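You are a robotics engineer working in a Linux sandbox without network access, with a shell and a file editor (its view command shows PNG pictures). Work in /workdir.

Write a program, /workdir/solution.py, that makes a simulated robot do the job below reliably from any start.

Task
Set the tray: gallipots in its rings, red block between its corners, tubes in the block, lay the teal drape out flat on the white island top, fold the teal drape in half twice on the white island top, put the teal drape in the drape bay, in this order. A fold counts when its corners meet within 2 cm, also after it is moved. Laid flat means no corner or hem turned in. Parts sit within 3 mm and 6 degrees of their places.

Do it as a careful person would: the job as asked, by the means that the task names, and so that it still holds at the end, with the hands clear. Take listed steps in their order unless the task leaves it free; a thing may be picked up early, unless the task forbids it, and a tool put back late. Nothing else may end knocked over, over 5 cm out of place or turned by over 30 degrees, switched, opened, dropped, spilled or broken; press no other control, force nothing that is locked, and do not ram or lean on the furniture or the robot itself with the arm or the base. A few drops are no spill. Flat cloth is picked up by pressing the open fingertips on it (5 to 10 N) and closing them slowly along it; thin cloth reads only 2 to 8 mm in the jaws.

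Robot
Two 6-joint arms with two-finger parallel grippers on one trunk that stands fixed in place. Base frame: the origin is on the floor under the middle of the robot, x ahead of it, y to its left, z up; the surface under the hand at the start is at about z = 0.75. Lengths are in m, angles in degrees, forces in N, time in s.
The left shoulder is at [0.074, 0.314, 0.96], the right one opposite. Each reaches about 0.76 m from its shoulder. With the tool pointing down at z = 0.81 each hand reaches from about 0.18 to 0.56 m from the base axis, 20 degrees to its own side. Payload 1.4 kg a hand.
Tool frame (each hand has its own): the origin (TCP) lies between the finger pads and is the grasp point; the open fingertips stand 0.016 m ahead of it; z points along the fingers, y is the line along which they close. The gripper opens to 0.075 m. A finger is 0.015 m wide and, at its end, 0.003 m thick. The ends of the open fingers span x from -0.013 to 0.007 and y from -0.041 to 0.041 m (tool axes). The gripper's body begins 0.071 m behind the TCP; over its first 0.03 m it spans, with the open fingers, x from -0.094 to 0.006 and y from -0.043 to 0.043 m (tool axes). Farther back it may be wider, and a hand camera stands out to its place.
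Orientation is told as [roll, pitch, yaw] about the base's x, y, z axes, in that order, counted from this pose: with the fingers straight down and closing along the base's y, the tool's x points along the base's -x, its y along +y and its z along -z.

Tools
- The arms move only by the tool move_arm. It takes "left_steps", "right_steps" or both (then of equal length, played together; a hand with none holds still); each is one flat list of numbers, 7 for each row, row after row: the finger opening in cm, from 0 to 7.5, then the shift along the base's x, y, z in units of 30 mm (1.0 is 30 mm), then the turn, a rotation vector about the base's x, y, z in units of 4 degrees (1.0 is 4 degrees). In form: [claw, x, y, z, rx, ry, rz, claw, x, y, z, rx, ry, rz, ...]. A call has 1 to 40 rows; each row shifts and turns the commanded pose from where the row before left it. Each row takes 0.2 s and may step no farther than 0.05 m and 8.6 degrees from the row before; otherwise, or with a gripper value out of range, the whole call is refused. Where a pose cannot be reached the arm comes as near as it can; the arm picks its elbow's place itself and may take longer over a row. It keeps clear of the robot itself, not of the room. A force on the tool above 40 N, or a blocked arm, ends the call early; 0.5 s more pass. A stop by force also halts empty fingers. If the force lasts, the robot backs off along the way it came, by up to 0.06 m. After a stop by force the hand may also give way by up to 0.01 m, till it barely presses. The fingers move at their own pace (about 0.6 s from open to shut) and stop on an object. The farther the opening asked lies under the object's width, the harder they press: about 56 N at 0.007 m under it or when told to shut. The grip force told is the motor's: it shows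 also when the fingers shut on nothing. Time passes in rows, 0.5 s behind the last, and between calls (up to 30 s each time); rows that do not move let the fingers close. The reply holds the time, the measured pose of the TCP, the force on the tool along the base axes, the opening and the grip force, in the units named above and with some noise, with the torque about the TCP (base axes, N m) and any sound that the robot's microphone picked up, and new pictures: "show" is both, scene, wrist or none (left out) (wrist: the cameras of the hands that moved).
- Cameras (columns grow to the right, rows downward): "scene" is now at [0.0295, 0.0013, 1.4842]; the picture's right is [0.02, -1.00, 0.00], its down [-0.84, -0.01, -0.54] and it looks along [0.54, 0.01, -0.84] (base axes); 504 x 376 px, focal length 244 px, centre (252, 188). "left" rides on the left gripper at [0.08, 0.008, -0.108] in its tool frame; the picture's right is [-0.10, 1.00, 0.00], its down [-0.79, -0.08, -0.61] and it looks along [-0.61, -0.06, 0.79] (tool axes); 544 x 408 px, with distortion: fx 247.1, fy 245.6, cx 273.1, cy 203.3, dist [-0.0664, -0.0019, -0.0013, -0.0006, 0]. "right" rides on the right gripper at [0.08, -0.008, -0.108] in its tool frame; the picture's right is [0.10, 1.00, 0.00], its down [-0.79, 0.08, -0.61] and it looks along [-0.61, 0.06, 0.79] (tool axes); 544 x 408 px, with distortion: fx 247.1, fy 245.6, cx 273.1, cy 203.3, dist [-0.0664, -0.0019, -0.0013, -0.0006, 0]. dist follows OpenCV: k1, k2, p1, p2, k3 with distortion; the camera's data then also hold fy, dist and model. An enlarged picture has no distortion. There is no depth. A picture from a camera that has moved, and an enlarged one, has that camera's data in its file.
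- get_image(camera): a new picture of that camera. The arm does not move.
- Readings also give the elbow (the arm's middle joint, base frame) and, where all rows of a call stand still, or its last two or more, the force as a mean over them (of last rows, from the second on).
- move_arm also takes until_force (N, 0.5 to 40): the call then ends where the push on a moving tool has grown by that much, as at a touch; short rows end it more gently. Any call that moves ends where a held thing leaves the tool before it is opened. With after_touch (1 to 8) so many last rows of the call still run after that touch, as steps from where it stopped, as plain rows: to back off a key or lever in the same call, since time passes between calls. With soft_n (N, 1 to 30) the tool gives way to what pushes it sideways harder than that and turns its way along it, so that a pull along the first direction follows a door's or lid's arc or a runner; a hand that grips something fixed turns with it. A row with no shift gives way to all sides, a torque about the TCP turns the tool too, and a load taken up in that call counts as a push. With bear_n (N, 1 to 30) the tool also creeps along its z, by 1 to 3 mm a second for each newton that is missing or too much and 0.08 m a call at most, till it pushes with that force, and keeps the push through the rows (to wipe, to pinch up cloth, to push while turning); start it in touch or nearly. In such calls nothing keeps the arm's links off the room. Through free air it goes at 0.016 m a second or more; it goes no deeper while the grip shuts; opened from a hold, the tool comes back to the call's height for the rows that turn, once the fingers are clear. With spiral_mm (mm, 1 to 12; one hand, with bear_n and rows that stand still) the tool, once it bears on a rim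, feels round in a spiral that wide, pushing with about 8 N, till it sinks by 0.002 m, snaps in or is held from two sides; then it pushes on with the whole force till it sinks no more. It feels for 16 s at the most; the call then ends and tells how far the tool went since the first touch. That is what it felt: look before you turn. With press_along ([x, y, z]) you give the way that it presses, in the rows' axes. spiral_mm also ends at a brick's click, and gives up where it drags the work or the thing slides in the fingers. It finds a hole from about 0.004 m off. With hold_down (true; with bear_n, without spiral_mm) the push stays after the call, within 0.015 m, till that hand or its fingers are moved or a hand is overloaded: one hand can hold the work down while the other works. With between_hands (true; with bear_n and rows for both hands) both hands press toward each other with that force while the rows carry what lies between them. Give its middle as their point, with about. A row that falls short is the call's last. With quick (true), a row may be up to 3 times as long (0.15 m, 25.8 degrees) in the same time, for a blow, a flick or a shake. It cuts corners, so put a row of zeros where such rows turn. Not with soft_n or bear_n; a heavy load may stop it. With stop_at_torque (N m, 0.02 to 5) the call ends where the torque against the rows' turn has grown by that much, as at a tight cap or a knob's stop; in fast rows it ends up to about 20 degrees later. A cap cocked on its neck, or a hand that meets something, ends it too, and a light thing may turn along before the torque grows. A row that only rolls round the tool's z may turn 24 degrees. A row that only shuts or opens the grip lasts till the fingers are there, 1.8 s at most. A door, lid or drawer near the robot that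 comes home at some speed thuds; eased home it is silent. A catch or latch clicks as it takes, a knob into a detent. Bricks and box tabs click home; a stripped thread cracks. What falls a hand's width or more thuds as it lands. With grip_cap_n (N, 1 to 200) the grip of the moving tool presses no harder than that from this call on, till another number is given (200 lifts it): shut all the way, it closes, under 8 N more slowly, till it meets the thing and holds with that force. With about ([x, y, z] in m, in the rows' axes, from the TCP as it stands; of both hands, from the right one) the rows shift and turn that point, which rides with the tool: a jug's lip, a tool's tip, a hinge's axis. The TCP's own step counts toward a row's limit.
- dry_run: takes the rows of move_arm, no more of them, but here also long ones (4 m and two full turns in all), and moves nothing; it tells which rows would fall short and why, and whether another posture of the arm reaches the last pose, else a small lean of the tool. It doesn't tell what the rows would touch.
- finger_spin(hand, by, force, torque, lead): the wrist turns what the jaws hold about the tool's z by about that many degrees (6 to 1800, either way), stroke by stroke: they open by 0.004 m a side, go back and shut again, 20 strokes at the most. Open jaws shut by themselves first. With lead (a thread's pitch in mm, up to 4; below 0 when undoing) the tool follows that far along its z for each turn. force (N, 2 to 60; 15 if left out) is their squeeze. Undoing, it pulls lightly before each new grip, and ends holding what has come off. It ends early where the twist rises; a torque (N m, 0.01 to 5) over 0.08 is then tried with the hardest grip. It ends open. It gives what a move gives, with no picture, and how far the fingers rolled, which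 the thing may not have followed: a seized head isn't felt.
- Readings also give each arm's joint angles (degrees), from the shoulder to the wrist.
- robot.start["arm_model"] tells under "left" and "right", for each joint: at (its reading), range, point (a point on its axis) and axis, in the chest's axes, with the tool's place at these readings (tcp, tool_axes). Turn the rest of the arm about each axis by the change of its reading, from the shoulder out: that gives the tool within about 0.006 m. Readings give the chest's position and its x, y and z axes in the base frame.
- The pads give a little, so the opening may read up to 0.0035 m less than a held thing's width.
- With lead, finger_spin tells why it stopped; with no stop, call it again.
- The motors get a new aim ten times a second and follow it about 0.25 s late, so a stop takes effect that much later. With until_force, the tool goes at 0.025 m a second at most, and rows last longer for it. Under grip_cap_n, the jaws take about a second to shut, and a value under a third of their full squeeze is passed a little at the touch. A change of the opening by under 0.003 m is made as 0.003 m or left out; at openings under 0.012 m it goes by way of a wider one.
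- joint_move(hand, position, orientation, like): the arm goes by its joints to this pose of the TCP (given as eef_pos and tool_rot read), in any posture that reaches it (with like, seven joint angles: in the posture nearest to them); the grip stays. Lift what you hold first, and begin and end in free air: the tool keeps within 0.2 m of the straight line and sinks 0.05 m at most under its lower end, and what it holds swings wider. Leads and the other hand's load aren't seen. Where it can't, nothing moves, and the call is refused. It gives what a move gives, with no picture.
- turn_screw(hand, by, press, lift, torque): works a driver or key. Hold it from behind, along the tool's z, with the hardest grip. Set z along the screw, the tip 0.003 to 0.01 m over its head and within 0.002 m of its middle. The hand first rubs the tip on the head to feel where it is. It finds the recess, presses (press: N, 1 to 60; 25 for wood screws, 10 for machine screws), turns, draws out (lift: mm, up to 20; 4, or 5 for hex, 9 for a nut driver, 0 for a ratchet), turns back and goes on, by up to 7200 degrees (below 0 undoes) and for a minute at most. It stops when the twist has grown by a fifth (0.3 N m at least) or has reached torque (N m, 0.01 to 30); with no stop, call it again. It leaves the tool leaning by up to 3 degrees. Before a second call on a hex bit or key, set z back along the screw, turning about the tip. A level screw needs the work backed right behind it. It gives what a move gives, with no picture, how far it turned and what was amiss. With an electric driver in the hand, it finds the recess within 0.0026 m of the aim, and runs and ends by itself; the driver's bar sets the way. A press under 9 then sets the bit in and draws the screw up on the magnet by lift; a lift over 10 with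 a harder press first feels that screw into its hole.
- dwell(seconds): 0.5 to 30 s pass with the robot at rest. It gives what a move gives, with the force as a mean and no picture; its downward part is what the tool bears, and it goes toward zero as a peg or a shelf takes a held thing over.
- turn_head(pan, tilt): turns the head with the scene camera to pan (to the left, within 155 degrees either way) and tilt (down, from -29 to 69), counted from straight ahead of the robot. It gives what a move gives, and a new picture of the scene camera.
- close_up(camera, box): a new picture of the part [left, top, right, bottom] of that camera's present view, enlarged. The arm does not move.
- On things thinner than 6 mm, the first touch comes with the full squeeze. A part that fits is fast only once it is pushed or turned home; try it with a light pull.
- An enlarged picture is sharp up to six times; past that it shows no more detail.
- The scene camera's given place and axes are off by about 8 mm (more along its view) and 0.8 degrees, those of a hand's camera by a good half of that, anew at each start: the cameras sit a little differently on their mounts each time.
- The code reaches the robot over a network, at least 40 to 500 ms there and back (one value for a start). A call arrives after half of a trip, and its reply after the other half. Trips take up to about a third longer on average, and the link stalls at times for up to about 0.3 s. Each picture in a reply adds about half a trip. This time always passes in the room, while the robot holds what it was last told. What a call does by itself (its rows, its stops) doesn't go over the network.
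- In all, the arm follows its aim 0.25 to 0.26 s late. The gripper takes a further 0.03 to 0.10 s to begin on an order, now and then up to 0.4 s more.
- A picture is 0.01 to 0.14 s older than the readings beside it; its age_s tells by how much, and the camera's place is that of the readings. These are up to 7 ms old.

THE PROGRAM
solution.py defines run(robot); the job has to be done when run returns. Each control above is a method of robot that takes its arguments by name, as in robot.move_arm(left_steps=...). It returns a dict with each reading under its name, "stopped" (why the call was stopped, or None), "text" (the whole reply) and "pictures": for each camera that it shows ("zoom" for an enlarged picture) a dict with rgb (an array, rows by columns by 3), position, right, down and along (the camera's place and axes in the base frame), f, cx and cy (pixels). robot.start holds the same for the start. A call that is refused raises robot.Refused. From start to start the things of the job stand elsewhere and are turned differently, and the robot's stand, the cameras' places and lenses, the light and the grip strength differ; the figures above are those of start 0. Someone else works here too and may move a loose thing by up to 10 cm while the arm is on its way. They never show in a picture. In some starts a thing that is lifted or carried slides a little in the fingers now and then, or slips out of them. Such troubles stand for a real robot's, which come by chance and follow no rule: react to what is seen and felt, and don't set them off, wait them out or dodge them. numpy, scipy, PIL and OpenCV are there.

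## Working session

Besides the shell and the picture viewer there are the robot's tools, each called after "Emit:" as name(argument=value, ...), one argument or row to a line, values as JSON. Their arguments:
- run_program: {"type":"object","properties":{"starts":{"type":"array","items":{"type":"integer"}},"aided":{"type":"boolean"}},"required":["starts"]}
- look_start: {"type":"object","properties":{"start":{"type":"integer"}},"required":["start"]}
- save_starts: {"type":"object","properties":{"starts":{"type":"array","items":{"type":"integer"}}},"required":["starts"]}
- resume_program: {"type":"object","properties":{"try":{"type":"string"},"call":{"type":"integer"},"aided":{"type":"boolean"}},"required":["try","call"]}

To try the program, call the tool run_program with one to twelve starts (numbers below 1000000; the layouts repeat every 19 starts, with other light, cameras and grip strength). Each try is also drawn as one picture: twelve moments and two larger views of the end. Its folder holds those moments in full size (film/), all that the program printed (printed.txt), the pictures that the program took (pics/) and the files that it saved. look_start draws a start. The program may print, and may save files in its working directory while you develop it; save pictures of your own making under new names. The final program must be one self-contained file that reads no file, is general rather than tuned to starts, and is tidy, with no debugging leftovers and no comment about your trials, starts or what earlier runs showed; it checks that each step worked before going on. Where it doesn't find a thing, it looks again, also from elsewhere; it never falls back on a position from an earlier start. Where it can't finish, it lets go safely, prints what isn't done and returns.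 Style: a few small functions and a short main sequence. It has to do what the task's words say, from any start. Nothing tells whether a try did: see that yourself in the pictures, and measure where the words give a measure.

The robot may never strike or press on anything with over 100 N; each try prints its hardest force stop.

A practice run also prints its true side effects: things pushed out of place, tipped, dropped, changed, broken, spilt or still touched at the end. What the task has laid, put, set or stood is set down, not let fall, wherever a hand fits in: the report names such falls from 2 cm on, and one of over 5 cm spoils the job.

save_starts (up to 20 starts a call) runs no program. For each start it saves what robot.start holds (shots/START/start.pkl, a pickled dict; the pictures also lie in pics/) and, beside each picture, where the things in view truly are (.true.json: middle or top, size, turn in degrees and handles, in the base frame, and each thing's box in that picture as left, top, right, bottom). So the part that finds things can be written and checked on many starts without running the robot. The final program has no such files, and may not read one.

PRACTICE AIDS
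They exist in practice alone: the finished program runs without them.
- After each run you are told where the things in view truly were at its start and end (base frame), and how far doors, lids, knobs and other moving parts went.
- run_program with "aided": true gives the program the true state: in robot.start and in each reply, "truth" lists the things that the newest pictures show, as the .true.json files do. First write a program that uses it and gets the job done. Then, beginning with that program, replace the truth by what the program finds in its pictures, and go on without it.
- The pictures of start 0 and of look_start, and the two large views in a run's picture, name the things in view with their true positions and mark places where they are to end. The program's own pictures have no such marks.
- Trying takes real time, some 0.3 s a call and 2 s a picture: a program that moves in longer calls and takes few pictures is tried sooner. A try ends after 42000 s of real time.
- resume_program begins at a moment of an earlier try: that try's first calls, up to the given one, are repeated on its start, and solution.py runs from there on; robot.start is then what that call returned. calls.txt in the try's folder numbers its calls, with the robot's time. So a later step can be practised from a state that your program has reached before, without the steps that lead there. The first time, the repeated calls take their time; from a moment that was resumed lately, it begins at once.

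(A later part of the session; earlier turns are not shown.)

```bash
cd /workdir && cat dev/p5_drape.py
```

```text
# ---------------------------------------------------------------- holding the drape by a hem

FINGER_END = 0.016
EMPTY = 0.0008                 # shut jaws that read less hold no cloth
BESIDE = 0.008                 # a hem is taken with one finger on it and one so far beside it
LEANS, ROLLS = np.arange(-36, 73, 6), np.arange(-42, 91, 6)


class Hold:
    """A hand's place on a hem, so far along it from a corner; `inward` points across the hem into the cloth."""

    def __init__(self, arm, corner, along, reach, inward, yaw=-90, lean=0):
        self.arm, self.corner, self.along, self.reach, self.inward = arm, corner, along, reach, inward
        self.yaw, self.lean, self.roll = yaw, lean, 0

    @property
    def tip(self):
        return placed(self.arm.pose, [0, 0, FINGER_END])

    def pose(self, tip, lean, roll):
        """The tool's pose, leaning along the hem and rolled inwards about it, with the fingertips there."""
        upright = hand_pose(tip, heading(self.inward) + self.yaw, lean)
        axes = turn(np.cross(self.inward, UP) * np.radians(roll)) @ upright[:3, :3]
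        return frame(tip - axes @ [0, 0, FINGER_END], axes)

    def place(self, corner):
        """Where the fingertips belong when the corner lies there."""
        return level(corner + (self.along + self.inward) * self.reach, TOP)

    def sight(self, view, doubt):
        """Finds the corner, and the hand's place on the hem, in a picture; tells whether both show."""
        points = teal_outline(view)
        corner = sight_corner(points, self.corner, self.along, self.inward, doubt) if self.reach else self.corner
        hem = None if corner is None else sight_hem(points, corner + self.along * self.reach, self.inward)
        if hem is not None:
            self.corner, self.hem = corner, level(hem, TOP)
        return hem is not None

    def ease(self, tips, roll, other, rolls=ROLLS, force=0):
        """The lean and roll nearest to the wanted ones that reach these places at ease beside the other arm."""
        best = (np.inf, None)
        for cost, *tilt in sorted((1.5 * abs(a - self.lean) + abs(b - roll), a, b) for a in LEANS for b in rolls):
            if cost >= best[0]:
                break
            for tip in tips:
                cost += self.arm.strain(self.pose(tip, *tilt), other, force) / len(tips) if cost < best[0] else 0
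            best = min(best, (cost, tilt), key=lambda option: option[0])
        if best[1] is None:
            raise Failed(f"the drape is out of the {self.arm.side} arm's reach")
        return best[1]


def look_at_hem(rig, hold, tilt):
    """Brings the hand over its place on the hem, and returns a picture that shows the corner."""
    arm = hold.arm
    for back, doubt in ((0.07, 0.04), (0.15, 0.12), (0.07, 0.04), (0.11, 0.12), (0.07, 0.04)):
        tip = level(hold.corner + hold.along * hold.reach + hold.inward * 0.01, TOP)
        away = unit(UP * 0.4 - hold.pose(tip, *hold.ease([tip], tilt, NO_BALLS))[:3, 2])
        over = tip + away * back
        rig.travel({arm: hold.pose(over, *hold.ease([tip + UP * 0.01, over], tilt, rig.hull_beside(arm)))})
        view = rig.look(arm)
        if hold.sight(view, doubt) and doubt < 0.05:
            return view
    raise Slipped("the drape's hem was not where it had been seen")


def scoop(rig, hold):
    """Presses one fingertip on the cloth and sweeps the hem up against it with the other."""
    arm, force = hold.arm, 10
    for bite in (0.035, 0.038, 0.041, 0.044):
        arm.opening = opening = bite + BESIDE
        widths = np.r_[np.arange(opening, 0.0115, -0.005), 0]
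        tilts = np.degrees(0.0006 / np.maximum(widths, 0.02))
        view = look_at_hem(rig, hold, tilts[0])
        for _ in range(4):
            tip = hold.hem + hold.inward * (bite - opening / 2)
            lean, _ = hold.ease([tip, tip + hold.inward * opening / 2], tilts[0], rig.hull_beside(arm), tilts[:1], force)
            lower = rig.press(arm, hold.pose(tip, lean, tilts[0]), force)
            view.refresh()
            hold.sight(view, 0.04)
            off = (hold.tip - hold.hem) @ hold.inward + opening / 2 - bite
            log('NOTE press', arm.side, round(lower, 4), 'lean', lean, 'off', round(off, 4), 'J3', round(np.degrees(arm.angles[2])))
            if abs(lower) < 0.004 and abs(off) < 0.004:
                break
        inner = level(hold.tip + hold.inward * opening / 2, TOP)
        poses = [hold.pose(inner - hold.inward * max(width, 0.003) / 2, lean, tilt) for width, tilt in zip(widths, tilts)]
        if rig.play({arm: arm.aims(poses[1:], -force * UP)}, {arm: widths[1:]}):
            rig.grip([arm], 0)
        poses = [shifted(pose, UP * 0.012) for pose in poses]
        rig.move({arm: poses[-1:]}, speed=0.05, learn=False)
        hold.taken = (inner - hold.hem) @ hold.inward
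        log('NOTE scoop', arm.side, arm.width, 'taken', round(hold.taken, 4), 'reach', round((inner - hold.corner) @ hold.along, 4))
        if arm.width > EMPTY:
            hold.reach, hold.start, hold.lean = (inner - hold.corner) @ hold.along, inner, lean
            return
        rig.play({arm: arm.aims(poses[::-1], np.zeros(3))}, {arm: widths[::-1]})
        rig.move({arm: [shifted(poses[0], UP * 0.04)]})
    raise Failed("the drape's hem could not be picked up")


def gather(rig, hold):
    """Sets a fingertip on the table on either side of a corner, and shuts them on all its layers."""
    arm, force = hold.arm, 9
    for hold.reach in hold.reach + np.array([0, 0.003, 0.006]):
        arm.opening, hold.lean = min(OPEN, 3 * hold.reach + 0.022), 6
        view, hold.lean = look_at_hem(rig, hold, 0), 42
        for _ in range(4):
            lean, _ = hold.ease([hold.place(hold.corner)], 0, rig.hull_beside(arm), [0], force)
            lower = rig.press(arm, hold.pose(hold.place(hold.corner), lean, 0), force)
            view.refresh()
            hold.sight(view, 0.04)
            if max(abs(lower), apart(hold.tip, hold.place(hold.corner))) < 0.004:
                break
        pose, hold.start = hold.pose(level(hold.tip, TOP), lean, 0), level(hold.tip, TOP)
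        widths = np.r_[np.arange(arm.opening - 0.008, 0.0115, -0.008), 0]
        if rig.play({arm: arm.aims([pose] * len(widths), -force * UP)}, {arm: widths}):
            rig.grip([arm], 0)
        log('NOTE key gather', arm.side[0], arm.width, 'lean', lean, ((hold.tip - hold.corner) @ np.c_[hold.inward, hold.along] * 1000).round())
        taken = (hold.tip - hold.corner) @ (hold.inward + hold.along) / 2
        rig.move({arm: [shifted(pose, UP * 0.012)]}, speed=0.05, learn=False)
        if arm.width > EMPTY:
            hold.reach, hold.taken, hold.lean = taken, taken, lean
            return
        rig.grip([arm], OPEN)
        rig.move({arm: [shifted(pose, UP * 0.05)]})
    raise Failed("the drape's corner could not be picked up")


def lower_finger(hold, corner, along, inward, up, opening=OPEN):
    """The pose of the rolled hand that has its lower fingertip so far along, inwards and up from a corner."""
    across = hold.inward * np.cos(np.radians(hold.roll)) + UP * np.sin(np.radians(hold.roll))
    tip = level(corner, TOP + up) + hold.along * along + hold.inward * inward
    return hold.pose(tip + across * (opening / 2 + 0.003), hold.lean, hold.roll)


def layer_left_behind(rig, arm):
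    """Whether cloth shows beneath the lower one of the shut fingers."""
    view = rig.look(arm)
    beneath = grid_of(np.arange(0, 0.013, 0.002), np.arange(-0.022, -0.007, 0.002), FINGER_END)
    return view.sample(teal_mask(view).astype(np.float32), placed(arm.pose, beneath)).mean() > 0.2


def trace_hem(rig, hold, loose_layers):
    """Slips a finger under the hem that the other hand holds up, runs it along to the corner and shuts the jaws."""
    arm, widths, beside = hold.arm, np.r_[np.arange(0.075, 0.012, -0.01), 0], (0.01, -0.032, 0.05)
    tilts = [(lean * np.sign(hold.along[1]), roll) for lean in (0, -12, -18, -24, -30) for roll in (54, 48, 42, 36)]
    ways = [(entry, *tilt) for entry in (0.125, 0.11, 0.095) for tilt in tilts]

    def poses(*steps):
        return [lower_finger(hold, corner, *step) for step in steps]

    def dive(entry):
        return poses((entry, -0.015, 0.04), (entry, 0.005, 0.012), (entry, depth + 0.025, 0.009))

    def strain(way):
        entry, hold.lean, hold.roll = way
        worst = max(arm.strain(pose, rig.hull_beside(arm)) for pose in dive(entry) + poses((*beside[:2], 0), shut[-1]))
        return worst + 0.1 * abs(hold.lean) - hold.roll - (1000 if loose_layers else 400) * entry
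    for depth in (0.028, 0.034, 0.04, 0.034):
        shut = [(0.02, depth, 0.007 * (1 - width / OPEN), width) for width in widths]
        points, arm.opening, hold.yaw = survey_drape(rig), OPEN, -90
        corner = points[(points @ (hold.along + hold.inward)).argmin()]
        entry, hold.lean, hold.roll = min(ways, key=strain)
        log('PEEK', _N[0]); log('NOTE trace', arm.side[0], entry, hold.lean, hold.roll, mm(corner[:2]))
        rig.travel({arm: poses(beside)[0]})
        rig.feel_top(arm, poses((*beside[:2], 0))[0], 4)
        seen = sight_corner(teal_outline(rig.look(arm)), corner, hold.along, hold.inward, 0.05)
        log('NOTE trace corner', None if seen is None else mm(seen - corner)[:2])
        corner = corner if seen is None else seen
        entry, hold.lean, hold.roll = min(ways, key=strain)
        stopped = (rig.move({arm: [shifted(arm.pose, UP * 0.02), *dive(entry)]}, speed=0.08, learn=False)
                   or rig.move({arm: poses((0.085, depth + 0.014, 0), shut[0])}, speed=0.05, push=-1.5 * UP))
        if not stopped:
            if rig.play({arm: arm.aims(poses(*shut), np.zeros(3))}, {arm: widths}):
                rig.grip([arm], 0)
            log('NOTE key traced', arm.side[0], arm.width); peek(rig, arm); pairs(rig, 't')
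            if arm.width > EMPTY and not (loose_layers and layer_left_behind(rig, arm)):
                hold.reach, hold.taken, hold.start = 0.023, 0.014, level(hold.tip, TOP)
                return
            arm.opening = 0.02
        rig.move({arm: [shifted(arm.pose, UP * up - hold.inward * back) for back, up in ((0, 0.008), (0.04, 0.013), (0.04, 0.08))]}, speed=0.06)
        rest(rig, [arm])
    raise Failed("the drape's corner could not be taken between the fingers")


def carry(rig, ways, tilts=None, speed=0.12, push=(0, 0, 0)):
    """Takes the fingertips of each hold through its points, all in step; tilts holds yaw, lean and roll for each."""
    last, paths = {hold: hold.tip for hold in ways}, {hold.arm: [] for hold in ways}
    hulls = {arm: arm.hull(arm.angles + arm.offsets) for arm in rig.arms}
    for index, ends in enumerate(zip(*ways.values())):
        count = int(max(np.linalg.norm(end - last[hold]) for hold, end in zip(ways, ends)) / (0.6 * speed)) + 1
        for hold, tilt in zip(ways, np.broadcast_to(tilts[index], (2, 3)) if tilts else []):
            hold.yaw, hold.lean, hold.roll = tilt
        for tips in np.linspace(list(last.values()), ends, count + 1)[1:]:
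            for hold, tip in zip(ways, tips):
                arm, other = hold.arm, hulls[rig.other(hold.arm)]
                pose = hold.pose(tip, *hold.ease([tip], hold.roll, other))
                paths[arm].append(pose)
                hulls[arm] = arm.hull(arm.solve(pose)[0] + arm.offsets)
        last = dict(zip(ways, ends))
    if rig.move(paths, speed=speed, push=push) or any(hold.arm.opening == 0 and hold.arm.width < EMPTY for hold in ways):
        raise Slipped("the drape slipped out of the fingers")


def let_go(rig, ends, opening=0.06, stroke=()):
    """Opens the fingers at these places just over the top, so that the hem unrolls, and withdraws by way of a stroke."""
    rig.settle({hold.arm: shifted(hold.arm.pose, end - hold.tip) for hold, end in ends.items()}, 0.0015, 2)
    log(note_release(rig, ends))
    arms = [hold.arm for hold in ends]
    rig.grip(arms, opening, round(opening / 0.02))
    way = np.array([*stroke, (0.03, 0.09)] if stroke else [(0, 0.06), (0, 0.11)])
    carry(rig, {hold: level(hold.tip, TOP) + way @ [hold.inward, UP] for hold in ends}, speed=0.06 if stroke else 0.12)
    rest(rig, arms)


def rest(rig, arms):
    for arm in arms[::-1]:
        rig.travel({arm: rest_pose(arm)})


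# ---------------------------------------------------------------- sliding the drape under the fingertips

def touch_cloth(rig, arm, point, force, lean=0, opening=0.012, yaw=None):
    """Presses the fingertips on the cloth, and returns the hand's place."""
    tip = level(point, CLOTH)
    hold = Hold(arm, tip, toward(90), 0, toward(0), arm.bearing(tip) if yaw is None else yaw, lean)
    pose = hold.pose(tip, *hold.ease([tip, tip + UP * 0.04], 0, rig.hull_beside(arm), [0], force))
    arm.opening = opening
    rig.travel({arm: shifted(pose, UP * 0.04)})
    rig.feel_top(arm, pose, force)
    return hold


def lift_fingers(rig, holds):
    carry(rig, {hold: hold.tip + np.outer([0.012, 0.045], UP) for hold in holds}, speed=0.08)


def slide_cloth(rig, arm, point, shift):
    """Presses the fingertips on the cloth and slides it along."""
    hold = touch_cloth(rig, arm, point, 5)
    end, way = hold.tip + shift, unit(shift)
    for lead in (0, 1, 1):
        short = (end - hold.tip) @ way
        if short > 0.002:
            carry(rig, {hold: [end + way * short * lead]}, speed=0.04, push=5 * (0.5 * way - UP))
    lift_fingers(rig, [hold])


# ---------------------------------------------------------------- spreading, folding and stowing the drape

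def within_reach(rig):
    """The ends of the drape's near hem, after they have been pushed clear of the robot."""
    for _ in range(3):
        left, right = near_hem(survey_drape(rig))
        across = unit(left - right)
        ends = [(rig.left, left, -across), (rig.right, right, across)]
        close = [(arm, end, along) for arm, end, along in ends if end[0] < 0.258]
        for arm, end, along in close:
            slide_cloth(rig, arm, end + np.cross(across, UP) * 0.05 + along * 0.05, toward(0) * (0.28 - end[0]))
            rest(rig, [arm])
        if not close:
            return left, right
    raise Failed("the drape's hem lies too near the robot")


def spread(rig, tray):
    """Lifts the drape by its near hem till it hangs free, swings it out and lays it down towards the robot."""
    left, right = within_reach(rig)
    across = unit(left - right)
    inward = np.cross(across, UP)
    holds = [Hold(rig.left, left, -across, 0.015, inward), Hold(rig.right, right, across, 0.015, inward)]
    for hold in holds:
        scoop(rig, hold)
    high = DRAPE[0] - holds[0].taken + V('clear', 0.045)
    carry(rig, {hold: [hold.start + inward * 0.1 + UP * 0.17, hold.start + inward * 0.12 + UP * high] for hold in holds},
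          [(-90, 0, 20), (-90, 0, 60)])
    rim = placed(tray, TRAY_RIM).min(0)
    corner = level([max(0.262, rim[0] - 0.017), rim[1] - 0.037], TOP)
    span, run = DRAPE[1] + 0.006 - holds[0].reach - holds[1].reach, 0.625 - corner[0]
    for hold in holds:
        hold.inward, hold.lean = toward(0), 0
    ends = {hold: corner + [hold.taken, -holds[0].reach - aside, 0] for hold, aside in zip(holds, (0, span))}
    carry(rig, {hold: [end + [run - 0.135, 0, high]] for hold, end in ends.items()}, [(-90, 0, 75)])
    rig.call("dwell", seconds=1.5)
    log(hang(rig))
    path = np.array([[run, 0, high], [run, 0, high - V('drop', 0.026)], [run, 0, high - 0.07], [run - 0.025, 0, run - 0.025],
                     [0.2, 0, 0.225], [0.04, 0, 0.07]])
    carry(rig, {hold: end + path for hold, end in ends.items()}, [(-90, 0, roll) for roll in (75, 75, 75, 70, 45, 36)], speed=0.23)
    ends = {hold: end + [0.006, 0, 0.028] for hold, end in ends.items()}
    carry(rig, {hold: [end] for hold, end in ends.items()}, speed=0.08)
    let_go(rig, ends)


def smooth(rig, corners):
    """Draws the last two of the corners outwards where a ridge keeps a side short."""
    for other, end, beside in (corners[[0, 3, 2]], corners[[1, 2, 3]]):
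        way, short = unit(end - other), DRAPE[0] - np.linalg.norm(end - other)
        if short > 0.012:
            slide_cloth(rig, rig.right, end - way * 0.06 + unit(beside - end) * 0.045, way * min(short - 0.004, 0.05))
    rest(rig, [rig.right])


def lay_flat(rig, tray):
    for _ in range(4):
        spread(rig, tray)
        for order in (1, -1, None):
            points = survey_drape(rig)
            log('PEEK', _N[0]); corners()
            if has_size(points, DRAPE, 0.015):
                log('NOTE key blunt', np.array(blunt_corners(points)).astype(int))
                if not any(blunt_corners(points)):
                    return
                break
            if order:
                log('NOTE key smooth', order)
                smooth(rig, four_corners(points)[::order])
    raise Failed("the drape would not lie flat")


def near_holds(rig, reach, yaw=-90):
    left, right, far_right, far_left = four_corners(survey_drape(rig))
    way = unit(far_left + far_right - left - right)
    across = np.cross(way, UP)
    return [Hold(*place, reach, way, yaw) for place in zip(rig.arms, (left, right), (across, -across))]


def landing_places(free, leads):
    """Where the fingertips let go for the held corners to fall on the free ones."""
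    return {hold: level(corner, TOP) + hold.along * (hold.reach + slack) - hold.inward * (hold.taken + lead)
            for (hold, corner), (slack, lead) in zip(free.items(), leads)}


def fold(rig, holds, length, far, tilts, leads, height):
    """Lifts the held corners till the far ones are drawn within reach, and turns them over; returns where to let go."""
    way, near = holds[0].inward, np.mean([hold.corner[0] for hold in holds])
    taken = np.mean([hold.taken for hold in holds])
    ahead, half, high = 0.25 - near - taken, length / 2 - 0.018 - taken, length + 0.325 - taken - far
    rise = np.outer([0, ahead, ahead, ahead + 0.03], way) + np.outer([0.06, half, high, half], UP)
    carry(rig, {hold: hold.start + hold.along * 0.003 + rise for hold in holds}, tilts[:4])
    free, seen = {hold: hold.corner + way * (far - near) for hold in holds}, set()
    for stages in ([], [(0.5, 0.7)], [(0.27, 0.5)]):
        if stages:
            carry(rig, {hold: end + half * np.array(stages) @ [-way, UP]
                        for hold, end in landing_places(free, leads).items()}, speed=0.1)
        for hold in holds[::-1]:
            corner = sight_corner(teal_outline(rig.look(hold.arm)), free[hold], hold.along, -way, 0.06)
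            log(note_free(hold, corner, free))
            if corner is not None:
                for other in set(holds) - seen - {hold}:
                    free[other] = free[other] + corner - free[hold]
                free[hold] = corner
                seen.add(hold)
    ends = {hold: end + UP * height for hold, end in landing_places(free, leads).items()}
    carry(rig, {hold: [end + (UP - way) * 0.02, end] for hold, end in ends.items()}, tilts[4:], 0.08)
    log(FREE.__setitem__(0, free))
    return ends


def check_size(rig, sides, fault):
    if not has_size(survey_drape(rig), sides, V('play', 0.025)):
        raise Failed(fault)


def unroll_hem(rig):
    """Strokes over the upper half of the folded drape, just above it, wherever its hem has stayed turned back."""
    for _ in range(6):
        view, points = picture_drape(rig)
        corners = four_corners(points)
        lip, way = turned_hem(view, corners), unit([-1, -1, 1, 1] @ corners)
        if not len(lip):
            return
        log('NOTE key lip', len(lip)); log('PEEK', _N[0]); pairs(None, 'key')
        across = np.cross(way, UP)
        aside = np.clip(np.median((lip - corners[3]) @ across), 0.055, DRAPE[1] - 0.055)
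        back = np.percentile((corners[3] - lip) @ way, 90) + 0.025
        hold = touch_cloth(rig, rig.right, corners[3] + across * aside - way * back, 3, 0, OPEN, heading(way))
        carry(rig, {hold: level(hold.tip, CLOTH) + np.array([[0, 0.005], [back, 0.004]]) @ [way, UP]}, speed=0.04)
        lift_fingers(rig, [hold])
        rest(rig, [rig.right])
    raise Failed("the drape's hem stays turned back")


def fold_once(rig, tray):
    holds = near_holds(rig, 0.015)
    for hold in holds[::-1]:
        scoop(rig, hold)
    tilts = [(-90, 0, roll) for roll in (0, 0, 0, 0, -18, -30)]
    let_go(rig, fold(rig, holds, DRAPE[0], max(0.46, tray[0, 3] + 0.145), tilts, [(0.003, 0.010), (0.005, 0.001)], 0.03))
    unroll_hem(rig)
    check_size(rig, DRAPE / [2, 1], "the corners of the first fold do not meet")


def right_rim(tray):
    return placed(tray, TRAY_RIM)[:, 1].min()


def turn_strip(rig, tray):
    """Turns the folded drape to the right by a quarter, sliding it under the fingertips of both hands."""
    corners, rim = four_corners(survey_drape(rig)), right_rim(tray)
    knots = np.array([[*corners.mean(0)[:2], heading([1, -1, -1, 1] @ corners) - 90],
                      [0.43, rim - 0.232, -30], [0.47, rim - 0.21, -60], [0.5, rim - 0.165, -96]])
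    path = np.vstack([knots[0], *(np.linspace(a, b, 4)[1:] for a, b in zip(knots, knots[1:]))])
    lefts, rights = np.swapaxes([placed(upright(level(place, CLOTH), place[2]), [[-0.078, 0.03, 0], [0.06, -0.125, 0]])
                                 for place in path], 0, 1)
    left = touch_cloth(rig, rig.left, lefts[0], 4, 30, 0.004)
    right = touch_cloth(rig, rig.right, rights[0], 4, 12, 0.004, V('turn_yaw', 75))
    tilts = [[(left.yaw, 30, 0), (right.yaw + angle, 12, 0)] for angle in path[1:, 2] - path[0, 2]]
    carry(rig, {left: lefts[1:], right: rights[1:]}, tilts, 0.08, -4 * UP)
    lift_fingers(rig, [left, right])
    rest(rig, rig.arms)


def raised(hold, height):
    """Where a hand holds its corner up so that the hem slopes down to the other corner."""
    return hold.start + hold.along * height ** 2 / V('give', 0.3) + (UP + hold.inward * V('lift_in', 0.4)) * height


def take_end(rig):
    """Takes both corners at the near end of the strip by their faces: each hand holds the end up for the other."""
    holds = left, right = near_holds(rig, 0.014, -45)
    gather(rig, left)
    carry(rig, {left: [raised(left, height) for height in (0.02, 0.04, 0.06, V('lift', 0.08))]},
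          [(yaw, 42, 0) for yaw in (-50, -62, -76, -90)], 0.1)
    trace_hem(rig, right, loose_layers=True)
    carry(rig, {left: [raised(left, 0.05), raised(left, 0.015)], right: [raised(right, 0.04), raised(right, V('lift', 0.08) - 0.005)]},
          [[(-90, 30, 18), (-90, -30, 18)], [(-90, 24, 12), (-90, -48, -6)]], 0.08)
    let_go(rig, {left: left.tip}, OPEN)
    trace_hem(rig, left, loose_layers=False)
    for hold in holds:
        hold.start = hold.place(hold.corner)
    return holds


def fold_again(rig, tray):
    turn_strip(rig, tray)
    log(stage(rig, tray, 'turned'))
    fold_strip(rig, tray)


def fold_strip(rig, tray):
    corners = four_corners(survey_drape(rig))
    slide_cloth(rig, rig.right, corners.mean(0), [0.405 - corners[:2, 0].min(), min(right_rim(tray) - 0.1, -0.12) - corners[0, 1], 0])
    rest(rig, [rig.right])
    tilts = [[(-90, 24, roll), (-90, -24, roll)] for roll in (24, 0, 0, 0, -24, -36)]
    ends = fold(rig, take_end(rig), DRAPE[1], 0.46, tilts, [(0.005, 0.021), (-0.005, 0.011)], 0.018)
    let_go(rig, ends, 0.04, [(0.02, 0.022), (0.035, 0.037)])
    check_size(rig, DRAPE[::-1] / 2, "the corners of the second fold do not meet")


def press_crease(rig):
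    """Presses the open fingertips on the crease, all along it."""
    points = survey_drape(rig)
    left, right = four_corners(points)[:2]
    along, last = unit(right - left), apart(left, right) - OPEN - 0.016
    for start in (0, 0.025, 0.05, last):
        spot = left + along * (start + OPEN / 2 + 0.008)
        edge = sight_hem(points, spot, np.cross(UP, along))
        spot = (spot if edge is None else edge) + np.cross(UP, along) * 0.008
        lift_fingers(rig, [touch_cloth(rig, rig.right, spot, 8, opening=OPEN, yaw=heading(along) + 90)])
    rest(rig, [rig.right])


def stow(rig, tray):
    """Slides the packet beside the bay, and draws it over the rim by the corner where its creases meet."""
    press_crease(rig)
    corners = four_corners(survey_drape(rig))
    slide_cloth(rig, rig.right, corners.mean(0), level(placed(tray, BAY + [-0.01, -0.2, 0]), CLOTH) - corners[0])
    rest(rig, [rig.right])
    hold = near_holds(rig, 0.018, -45)[0]
    gather(rig, hold)
    path = placed(tray, BAY + [[0.035, -0.19, 0.04], [0.07, -0.125, 0.05], [0.045, -0.03, 0.04], [-0.002, 0.043, 0.03],
                               [-0.063, 0.09, 0.014]])
    carry(rig, {hold: path}, [(yaw, 24, 0) for yaw in (-58, -78, -74, -65, -54)], 0.08)
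    let_go(rig, {hold: path[-1]})
```

```bash
cd /workdir && cat dev/e43.py && cat dev/e40.py && cat dev/d0.py && cat f.sh b.sh r.sh
```

```text
JOB[0]=('x',set_tubes); P['play']=0.04
def trace_hem(rig, hold, holder):
    arm, widths, beside = hold.arm, np.r_[np.arange(0.075, 0.012, -0.01), 0], (0.01, -0.028)
    tilts = [(lean, roll) for lean in (0, 6, 12, 18, 24, 30, 36) for roll in (54, 48, 42)]

    def pose(tilt, along, inward, up, opening=OPEN):
        across = hold.inward * np.cos(np.radians(tilt[1])) + UP * np.sin(np.radians(tilt[1]))
        tip = level(corner, TOP + up) + hold.along * along + hold.inward * inward
        return hold.pose(tip + across * (opening / 2 + 0.003), *tilt)

    def way_in(space, *tilt):
        far, aside = (holder.tip - corner) @ np.c_[hold.along, hold.inward]
        hem = (aside - holder.taken) * (far - space) / far
        return [pose(tilt, far - space, hem + inward, up) for inward, up in ((-0.028, 0.015), (-0.01, 0.007), (depth + 0.004, 0.007))]

    def strain(poses, tilt):
        return max(arm.strain(pose, rig.hull_beside(arm)) for pose in poses) + 0.1 * abs(tilt[0] - 24) - tilt[1]
    for depth in (0.028, 0.034, 0.04):
        points, arm.opening, hold.yaw = survey_drape(rig), OPEN, np.copysign(90, hold.yaw)
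        corner = points[(points @ (hold.along + hold.inward)).argmin()]
        tilt = min(tilts, key=lambda tilt: strain([pose(tilt, *beside, 0), pose(tilt, 0.02, depth, 0.007, 0)], tilt))
        log('PEEK', _N[0]); log('NOTE trace', arm.side[0], tilt, mm(corner[:2]), mm((holder.tip - corner) @ np.c_[hold.along, hold.inward]))
        rig.travel({arm: pose(tilt, *beside, 0.05)})
        rig.feel_top(arm, pose(tilt, *beside, 0), 4)
        seen = sight_corner(teal_outline(rig.look(arm)), corner, hold.along, hold.inward, 0.05)
        corner = corner if seen is None else seen
        entry = min(((space, *tilt) for space in (0.045, 0.055, 0.065, 0.075) for tilt in tilts),
                    key=lambda entry: strain(way_in(*entry), entry[1:]) + 1500 * entry[0])
        tilt = min(tilts, key=lambda tilt: strain([pose(tilt, 0.02, depth, 0), pose(tilt, 0.02, depth, 0.007, 0)], tilt))
        log('NOTE trace in', entry, tilt, None if seen is None else mm(seen[:2]))
        stopped = rig.move({arm: [shifted(arm.pose, UP * 0.015), *way_in(*entry)]}, speed=0.08, learn=False)
        if TRUTH: rig.look(arm); log('PEEKE', _N[0])
        stopped = stopped or rig.move({arm: [pose(np.mean([tilt, entry[1:]], 0), 0.07, depth + 0.006, 0.001), pose(tilt, 0.02, depth, 0)]}, speed=0.05, push=-1.5 * UP)
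        if not stopped:
            if TRUTH: rig.look(arm); log('PEEKC', _N[0])
            shut = [pose(tilt, 0.02, depth, 0.007 * (1 - width / OPEN), width) for width in widths]
            if rig.play({arm: arm.aims(shut, np.zeros(3))}, {arm: widths}):
                rig.grip([arm], 0)
            log('NOTE key traced', arm.side[0], arm.width); peek(rig, arm); pairs(rig, 't')
            if arm.width > EMPTY:
                hold.reach, hold.taken, hold.start, (hold.lean, hold.roll) = 0.023, 0.014, level(hold.tip, TOP), tilt
                return
            arm.opening = 0.02
        rig.move({arm: [shifted(arm.pose, UP * up - hold.inward * back) for back, up in ((0, 0.008), (0.04, 0.013), (0.04, 0.08))]}, speed=0.06)
        rest(rig, [arm])
    raise Failed("the drape's corner could not be taken between the fingers")

def raised(hold, height):
    return hold.start + hold.along * height ** 2 / 0.2 + UP * height

def take_end(rig):
    holds = left, right = near_holds(rig, 0.014, -45)
    right.yaw = 45
    first, second = holds if P['mode'] == 'C' else holds[::-1]
    s = np.sign(first.yaw)
    gather(rig, first)
    carry(rig, {first: [raised(first, height) for height in (0.02, 0.035, 0.048 if P['mode'] == 'C' else 0.055)]},
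          [(s * 55, 42, 0), (s * 72, 42, 0), (s * 90, 48, 0)], 0.1)
    trace_hem(rig, second, first)
    if P['mode'] != 'B':
        carry(rig, {first: [raised(first, 0.035), raised(first, 0.012)], second: [raised(second, 0.03), raised(second, 0.05)]},
              [[(s * 70, 36, 0), (-s * 90, 36, 30)], [(s * 45, 30, 0), (-s * 90, 48, 6)]], 0.08)
        let_go(rig, {first: first.tip}, 0.05)
        pairs(rig, 'g')
        trace_hem(rig, first, second)
    for hold in holds:
        hold.start = hold.place(hold.corner)
    return holds

def fold_strip(rig, tray):
    corners = four_corners(survey_drape(rig))
    slide_cloth(rig, rig.right, corners.mean(0), [min(0.43, tray[0, 3] + 0.11) - corners[:2, 0].min(), min(0.5 * right_rim(tray) - 0.115, -0.11) - corners[0, 1], 0])
    rest(rig, [rig.right])
    tilts = [[(-90, 24, roll), (90, 24, roll)] for roll in (24, 0, 0, 0, -24, -36)]
    ends = fold(rig, take_end(rig), DRAPE[1], 0.46, tilts, [(0.005, 0.021), (-0.005, 0.011)], 0.018)
    let_go(rig, ends, 0.04, [(0.02, 0.022), (0.035, 0.037)])
    check_size(rig, DRAPE[::-1] / 2, "the corners of the second fold do not meet")
#RUN
@guarded
def run(robot):
    P['mode'] = 'AACAB'[layout(robot) % 5]
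    log('NOTE key mode', P['mode']); main(robot)
JOB[0]=('x',set_tubes); P['play']=0.04
@guarded
def run(robot):
    if layout(robot)%2: P.update(lift_in=0.25)
    log('NOTE key V',len(P)); main(robot)
FREE=[None]; P={}
def V(name,default): return P.get(name,default)
NAMES={GALLIPOT:'steel gallipot',BLOCK:'red tube block',TUBE:'flushing tube'}
def check(part,tray,pose):
    if not TRUTH: return
    O=level(np.array(TRUTH['transfer tray'][0]['centre'])+[-0.1277,-0.0012,0],FLOOR); c=placed(np.linalg.inv(tray)@pose,UP*part.size[2]/2)
    if part is TUBE: O=np.array(TRUTH['red tube block'][0]['centre'])-UP*0.014-CORNERS
    t=min(TRUTH[NAMES[part]],key=lambda t:np.linalg.norm(t['centre']-O-c))
    log('NOTE    true-est',((t['centre']-O-c)*1000).round(1),'tilt',t['tilt'])
def failed():
    import traceback; e=sys.exc_info()[1]; log('NOTE FAILED',repr(e),[(fr.name,fr.lineno) for fr in traceback.extract_tb(e.__traceback__)])
def guarded(f):
    def run(robot):
        try: f(robot)
        except Exception: failed()
    return run
def mm(v): return (np.asarray(v)*1000).round().astype(int).tolist()
FOUR=((0,3),(1,3),(2,3)); TWO=((0,3),(1,2))
def pairs(rig,name,ps=TWO):
    if not TRUTH: return
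    c=corners(rig); log('NOTE',name,[mm(c[a]-c[b]) for a,b in ps],'max',int(1000*max(np.linalg.norm(c[a]-c[b]) for a,b in (ps if len(ps)==2 else [(i,j) for i in range(4) for j in range(i)]))))
def note_free(hold,corner,free):
    if not TRUTH: return
    c=np.array(TRUTH['teal drape'][0]['own_corners']); true=c[np.linalg.norm(c-free[hold],axis=1).argmin()]
    log('NOTE free',hold.arm.side,None if corner is None else (mm((corner-free[hold])[:2]),mm((corner-true)[:2])))
def note_release(rig,ends):
    if TRUTH: corners(rig)
    f=FREE[0]; FREE[0]=None
    log('NOTE release',[(mm(h.tip-(f[h] if f else 0)),'took',mm([h.taken,h.reach]),'z',h.arm.pose[:3,2].round(2).tolist(),'y',h.arm.pose[:3,1].round(2).tolist()) for h in ends])
def peek(rig,arm):
    if TRUTH: log('PEEKW',rig.zoom(placed(arm.pose,[[0,0.06,0.05],[0,-0.06,0.05],[0,0,-0.03]]),arm).n)
def hang(rig):
    if TRUTH:
        c=corners(rig); m=c[:2].mean(0); log('NOTE key hang',mm(c[:2,2]-TOP),'C',mm(c[2]-level(c[1],TOP)),'D',mm(c[3]-level(c[0],TOP))); log('PEEKH',_N[0])
def stage(rig,tray,name):
    ps=dict(lay_flat=((0,1),(3,2)),fold_once=TWO,turned=TWO,fold_again=FOUR,fold_strip=FOUR,stow=FOUR).get(name)
    if ps:
        if name=='stow': survey_drape(rig)
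        if name!='turned' and name!='lay_flat': log('PEEK',_N[0])
        pairs(rig if name=='turned' else None,name,ps)
    dump(rig,name,tray=tray)
def set_tubes(rig,tray):
    for arm in rig.arms: arm.obstacles = np.vstack([rim_balls(tray), *(part.balls(tray @ frame(place)) for part, place in PLACES)]) + [0, 0, 0, 0.003]
def resumed(robot):
    rig,st=restore(robot); return rig,st['tray'],st['name']
def chain(rig,tray,*steps):
    for f in steps: f(rig,tray); stage(rig,tray,f.__name__)
LAYOUTS={0: [0.434, -0.245], 1: [0.413, -0.225], 2: [0.353, -0.274], 3: [0.429, -0.178], 4: [0.443, -0.259], 5: [0.461, -0.187], 6: [0.432, -0.176], 7: [0.428, -0.198], 8: [0.418, -0.247], 9: [0.462, -0.344], 10: [0.485, -0.261], 11: [0.469, -0.171], 12: [0.436, -0.18], 13: [0.36, -0.146], 14: [0.379, -0.332], 15: [0.414, -0.339], 16: [0.407, -0.274], 17: [0.376, -0.252], 18: [0.411, -0.253]}
def layout(robot):
    c=np.array([t for t in robot.start['truth'] if t['name']=='teal drape'][0]['centre'][:2])
    return min(LAYOUTS,key=lambda k:np.linalg.norm(c-LAYOUTS[k]))
main=run; run=guarded(main)
#!/bin/bash
# final build: parts without the development hooks
cd /workdir; python3 - <<'PY'
import re,glob
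s=''.join(open(f).read() for f in sorted(glob.glob('dev/p[0-9]_*.py')))
s=re.sub(r'^ *log\(.*\n','',s,flags=re.M)
s=re.sub(r"\bV\('\w+', ((?:[^()]|\([^()]*\))*)\)",r'\1',s)
s=re.sub(r'\n{4,}','\n\n\n',s)
open('solution.py','w').write(s)
PY
python3 -m py_compile solution.py && python3 tmp/undef.py solution.py x; wc solution.py
#!/bin/bash
# development build: parts + debug hooks + experiment
cd /workdir; cat dev/p[0-9]_*.py dev/dbg.py "$@" > solution.py; python3 -m py_compile solution.py && python3 tmp/undef.py solution.py && date
#!/bin/bash
# resume build: r.sh 065_2:fold1,065_0:flat files...
cd /workdir; python3 - "$1" <<'PY'
import sys,base64,pickle,re
L=[]
for item in sys.argv[1].split(','):
    r,d=item.split(':'); r=r.replace('_','_start')
    st=pickle.load(open(f'runs/{r}/{d}.pkl','rb')); st['name']=d
    st['time']=float(re.search(rf"^{st['n']} ([0-9.]+)",open(f'runs/{r}/calls.txt').read(),re.M).group(1))
    L.append(base64.b64encode(pickle.dumps(st))); print(r,d,'call',st['n'],st['time'])
open('tmp/state.py','w').write(f'STATE={L!r}\n')
PY
shift; ./b.sh tmp/state.py "$@"
```

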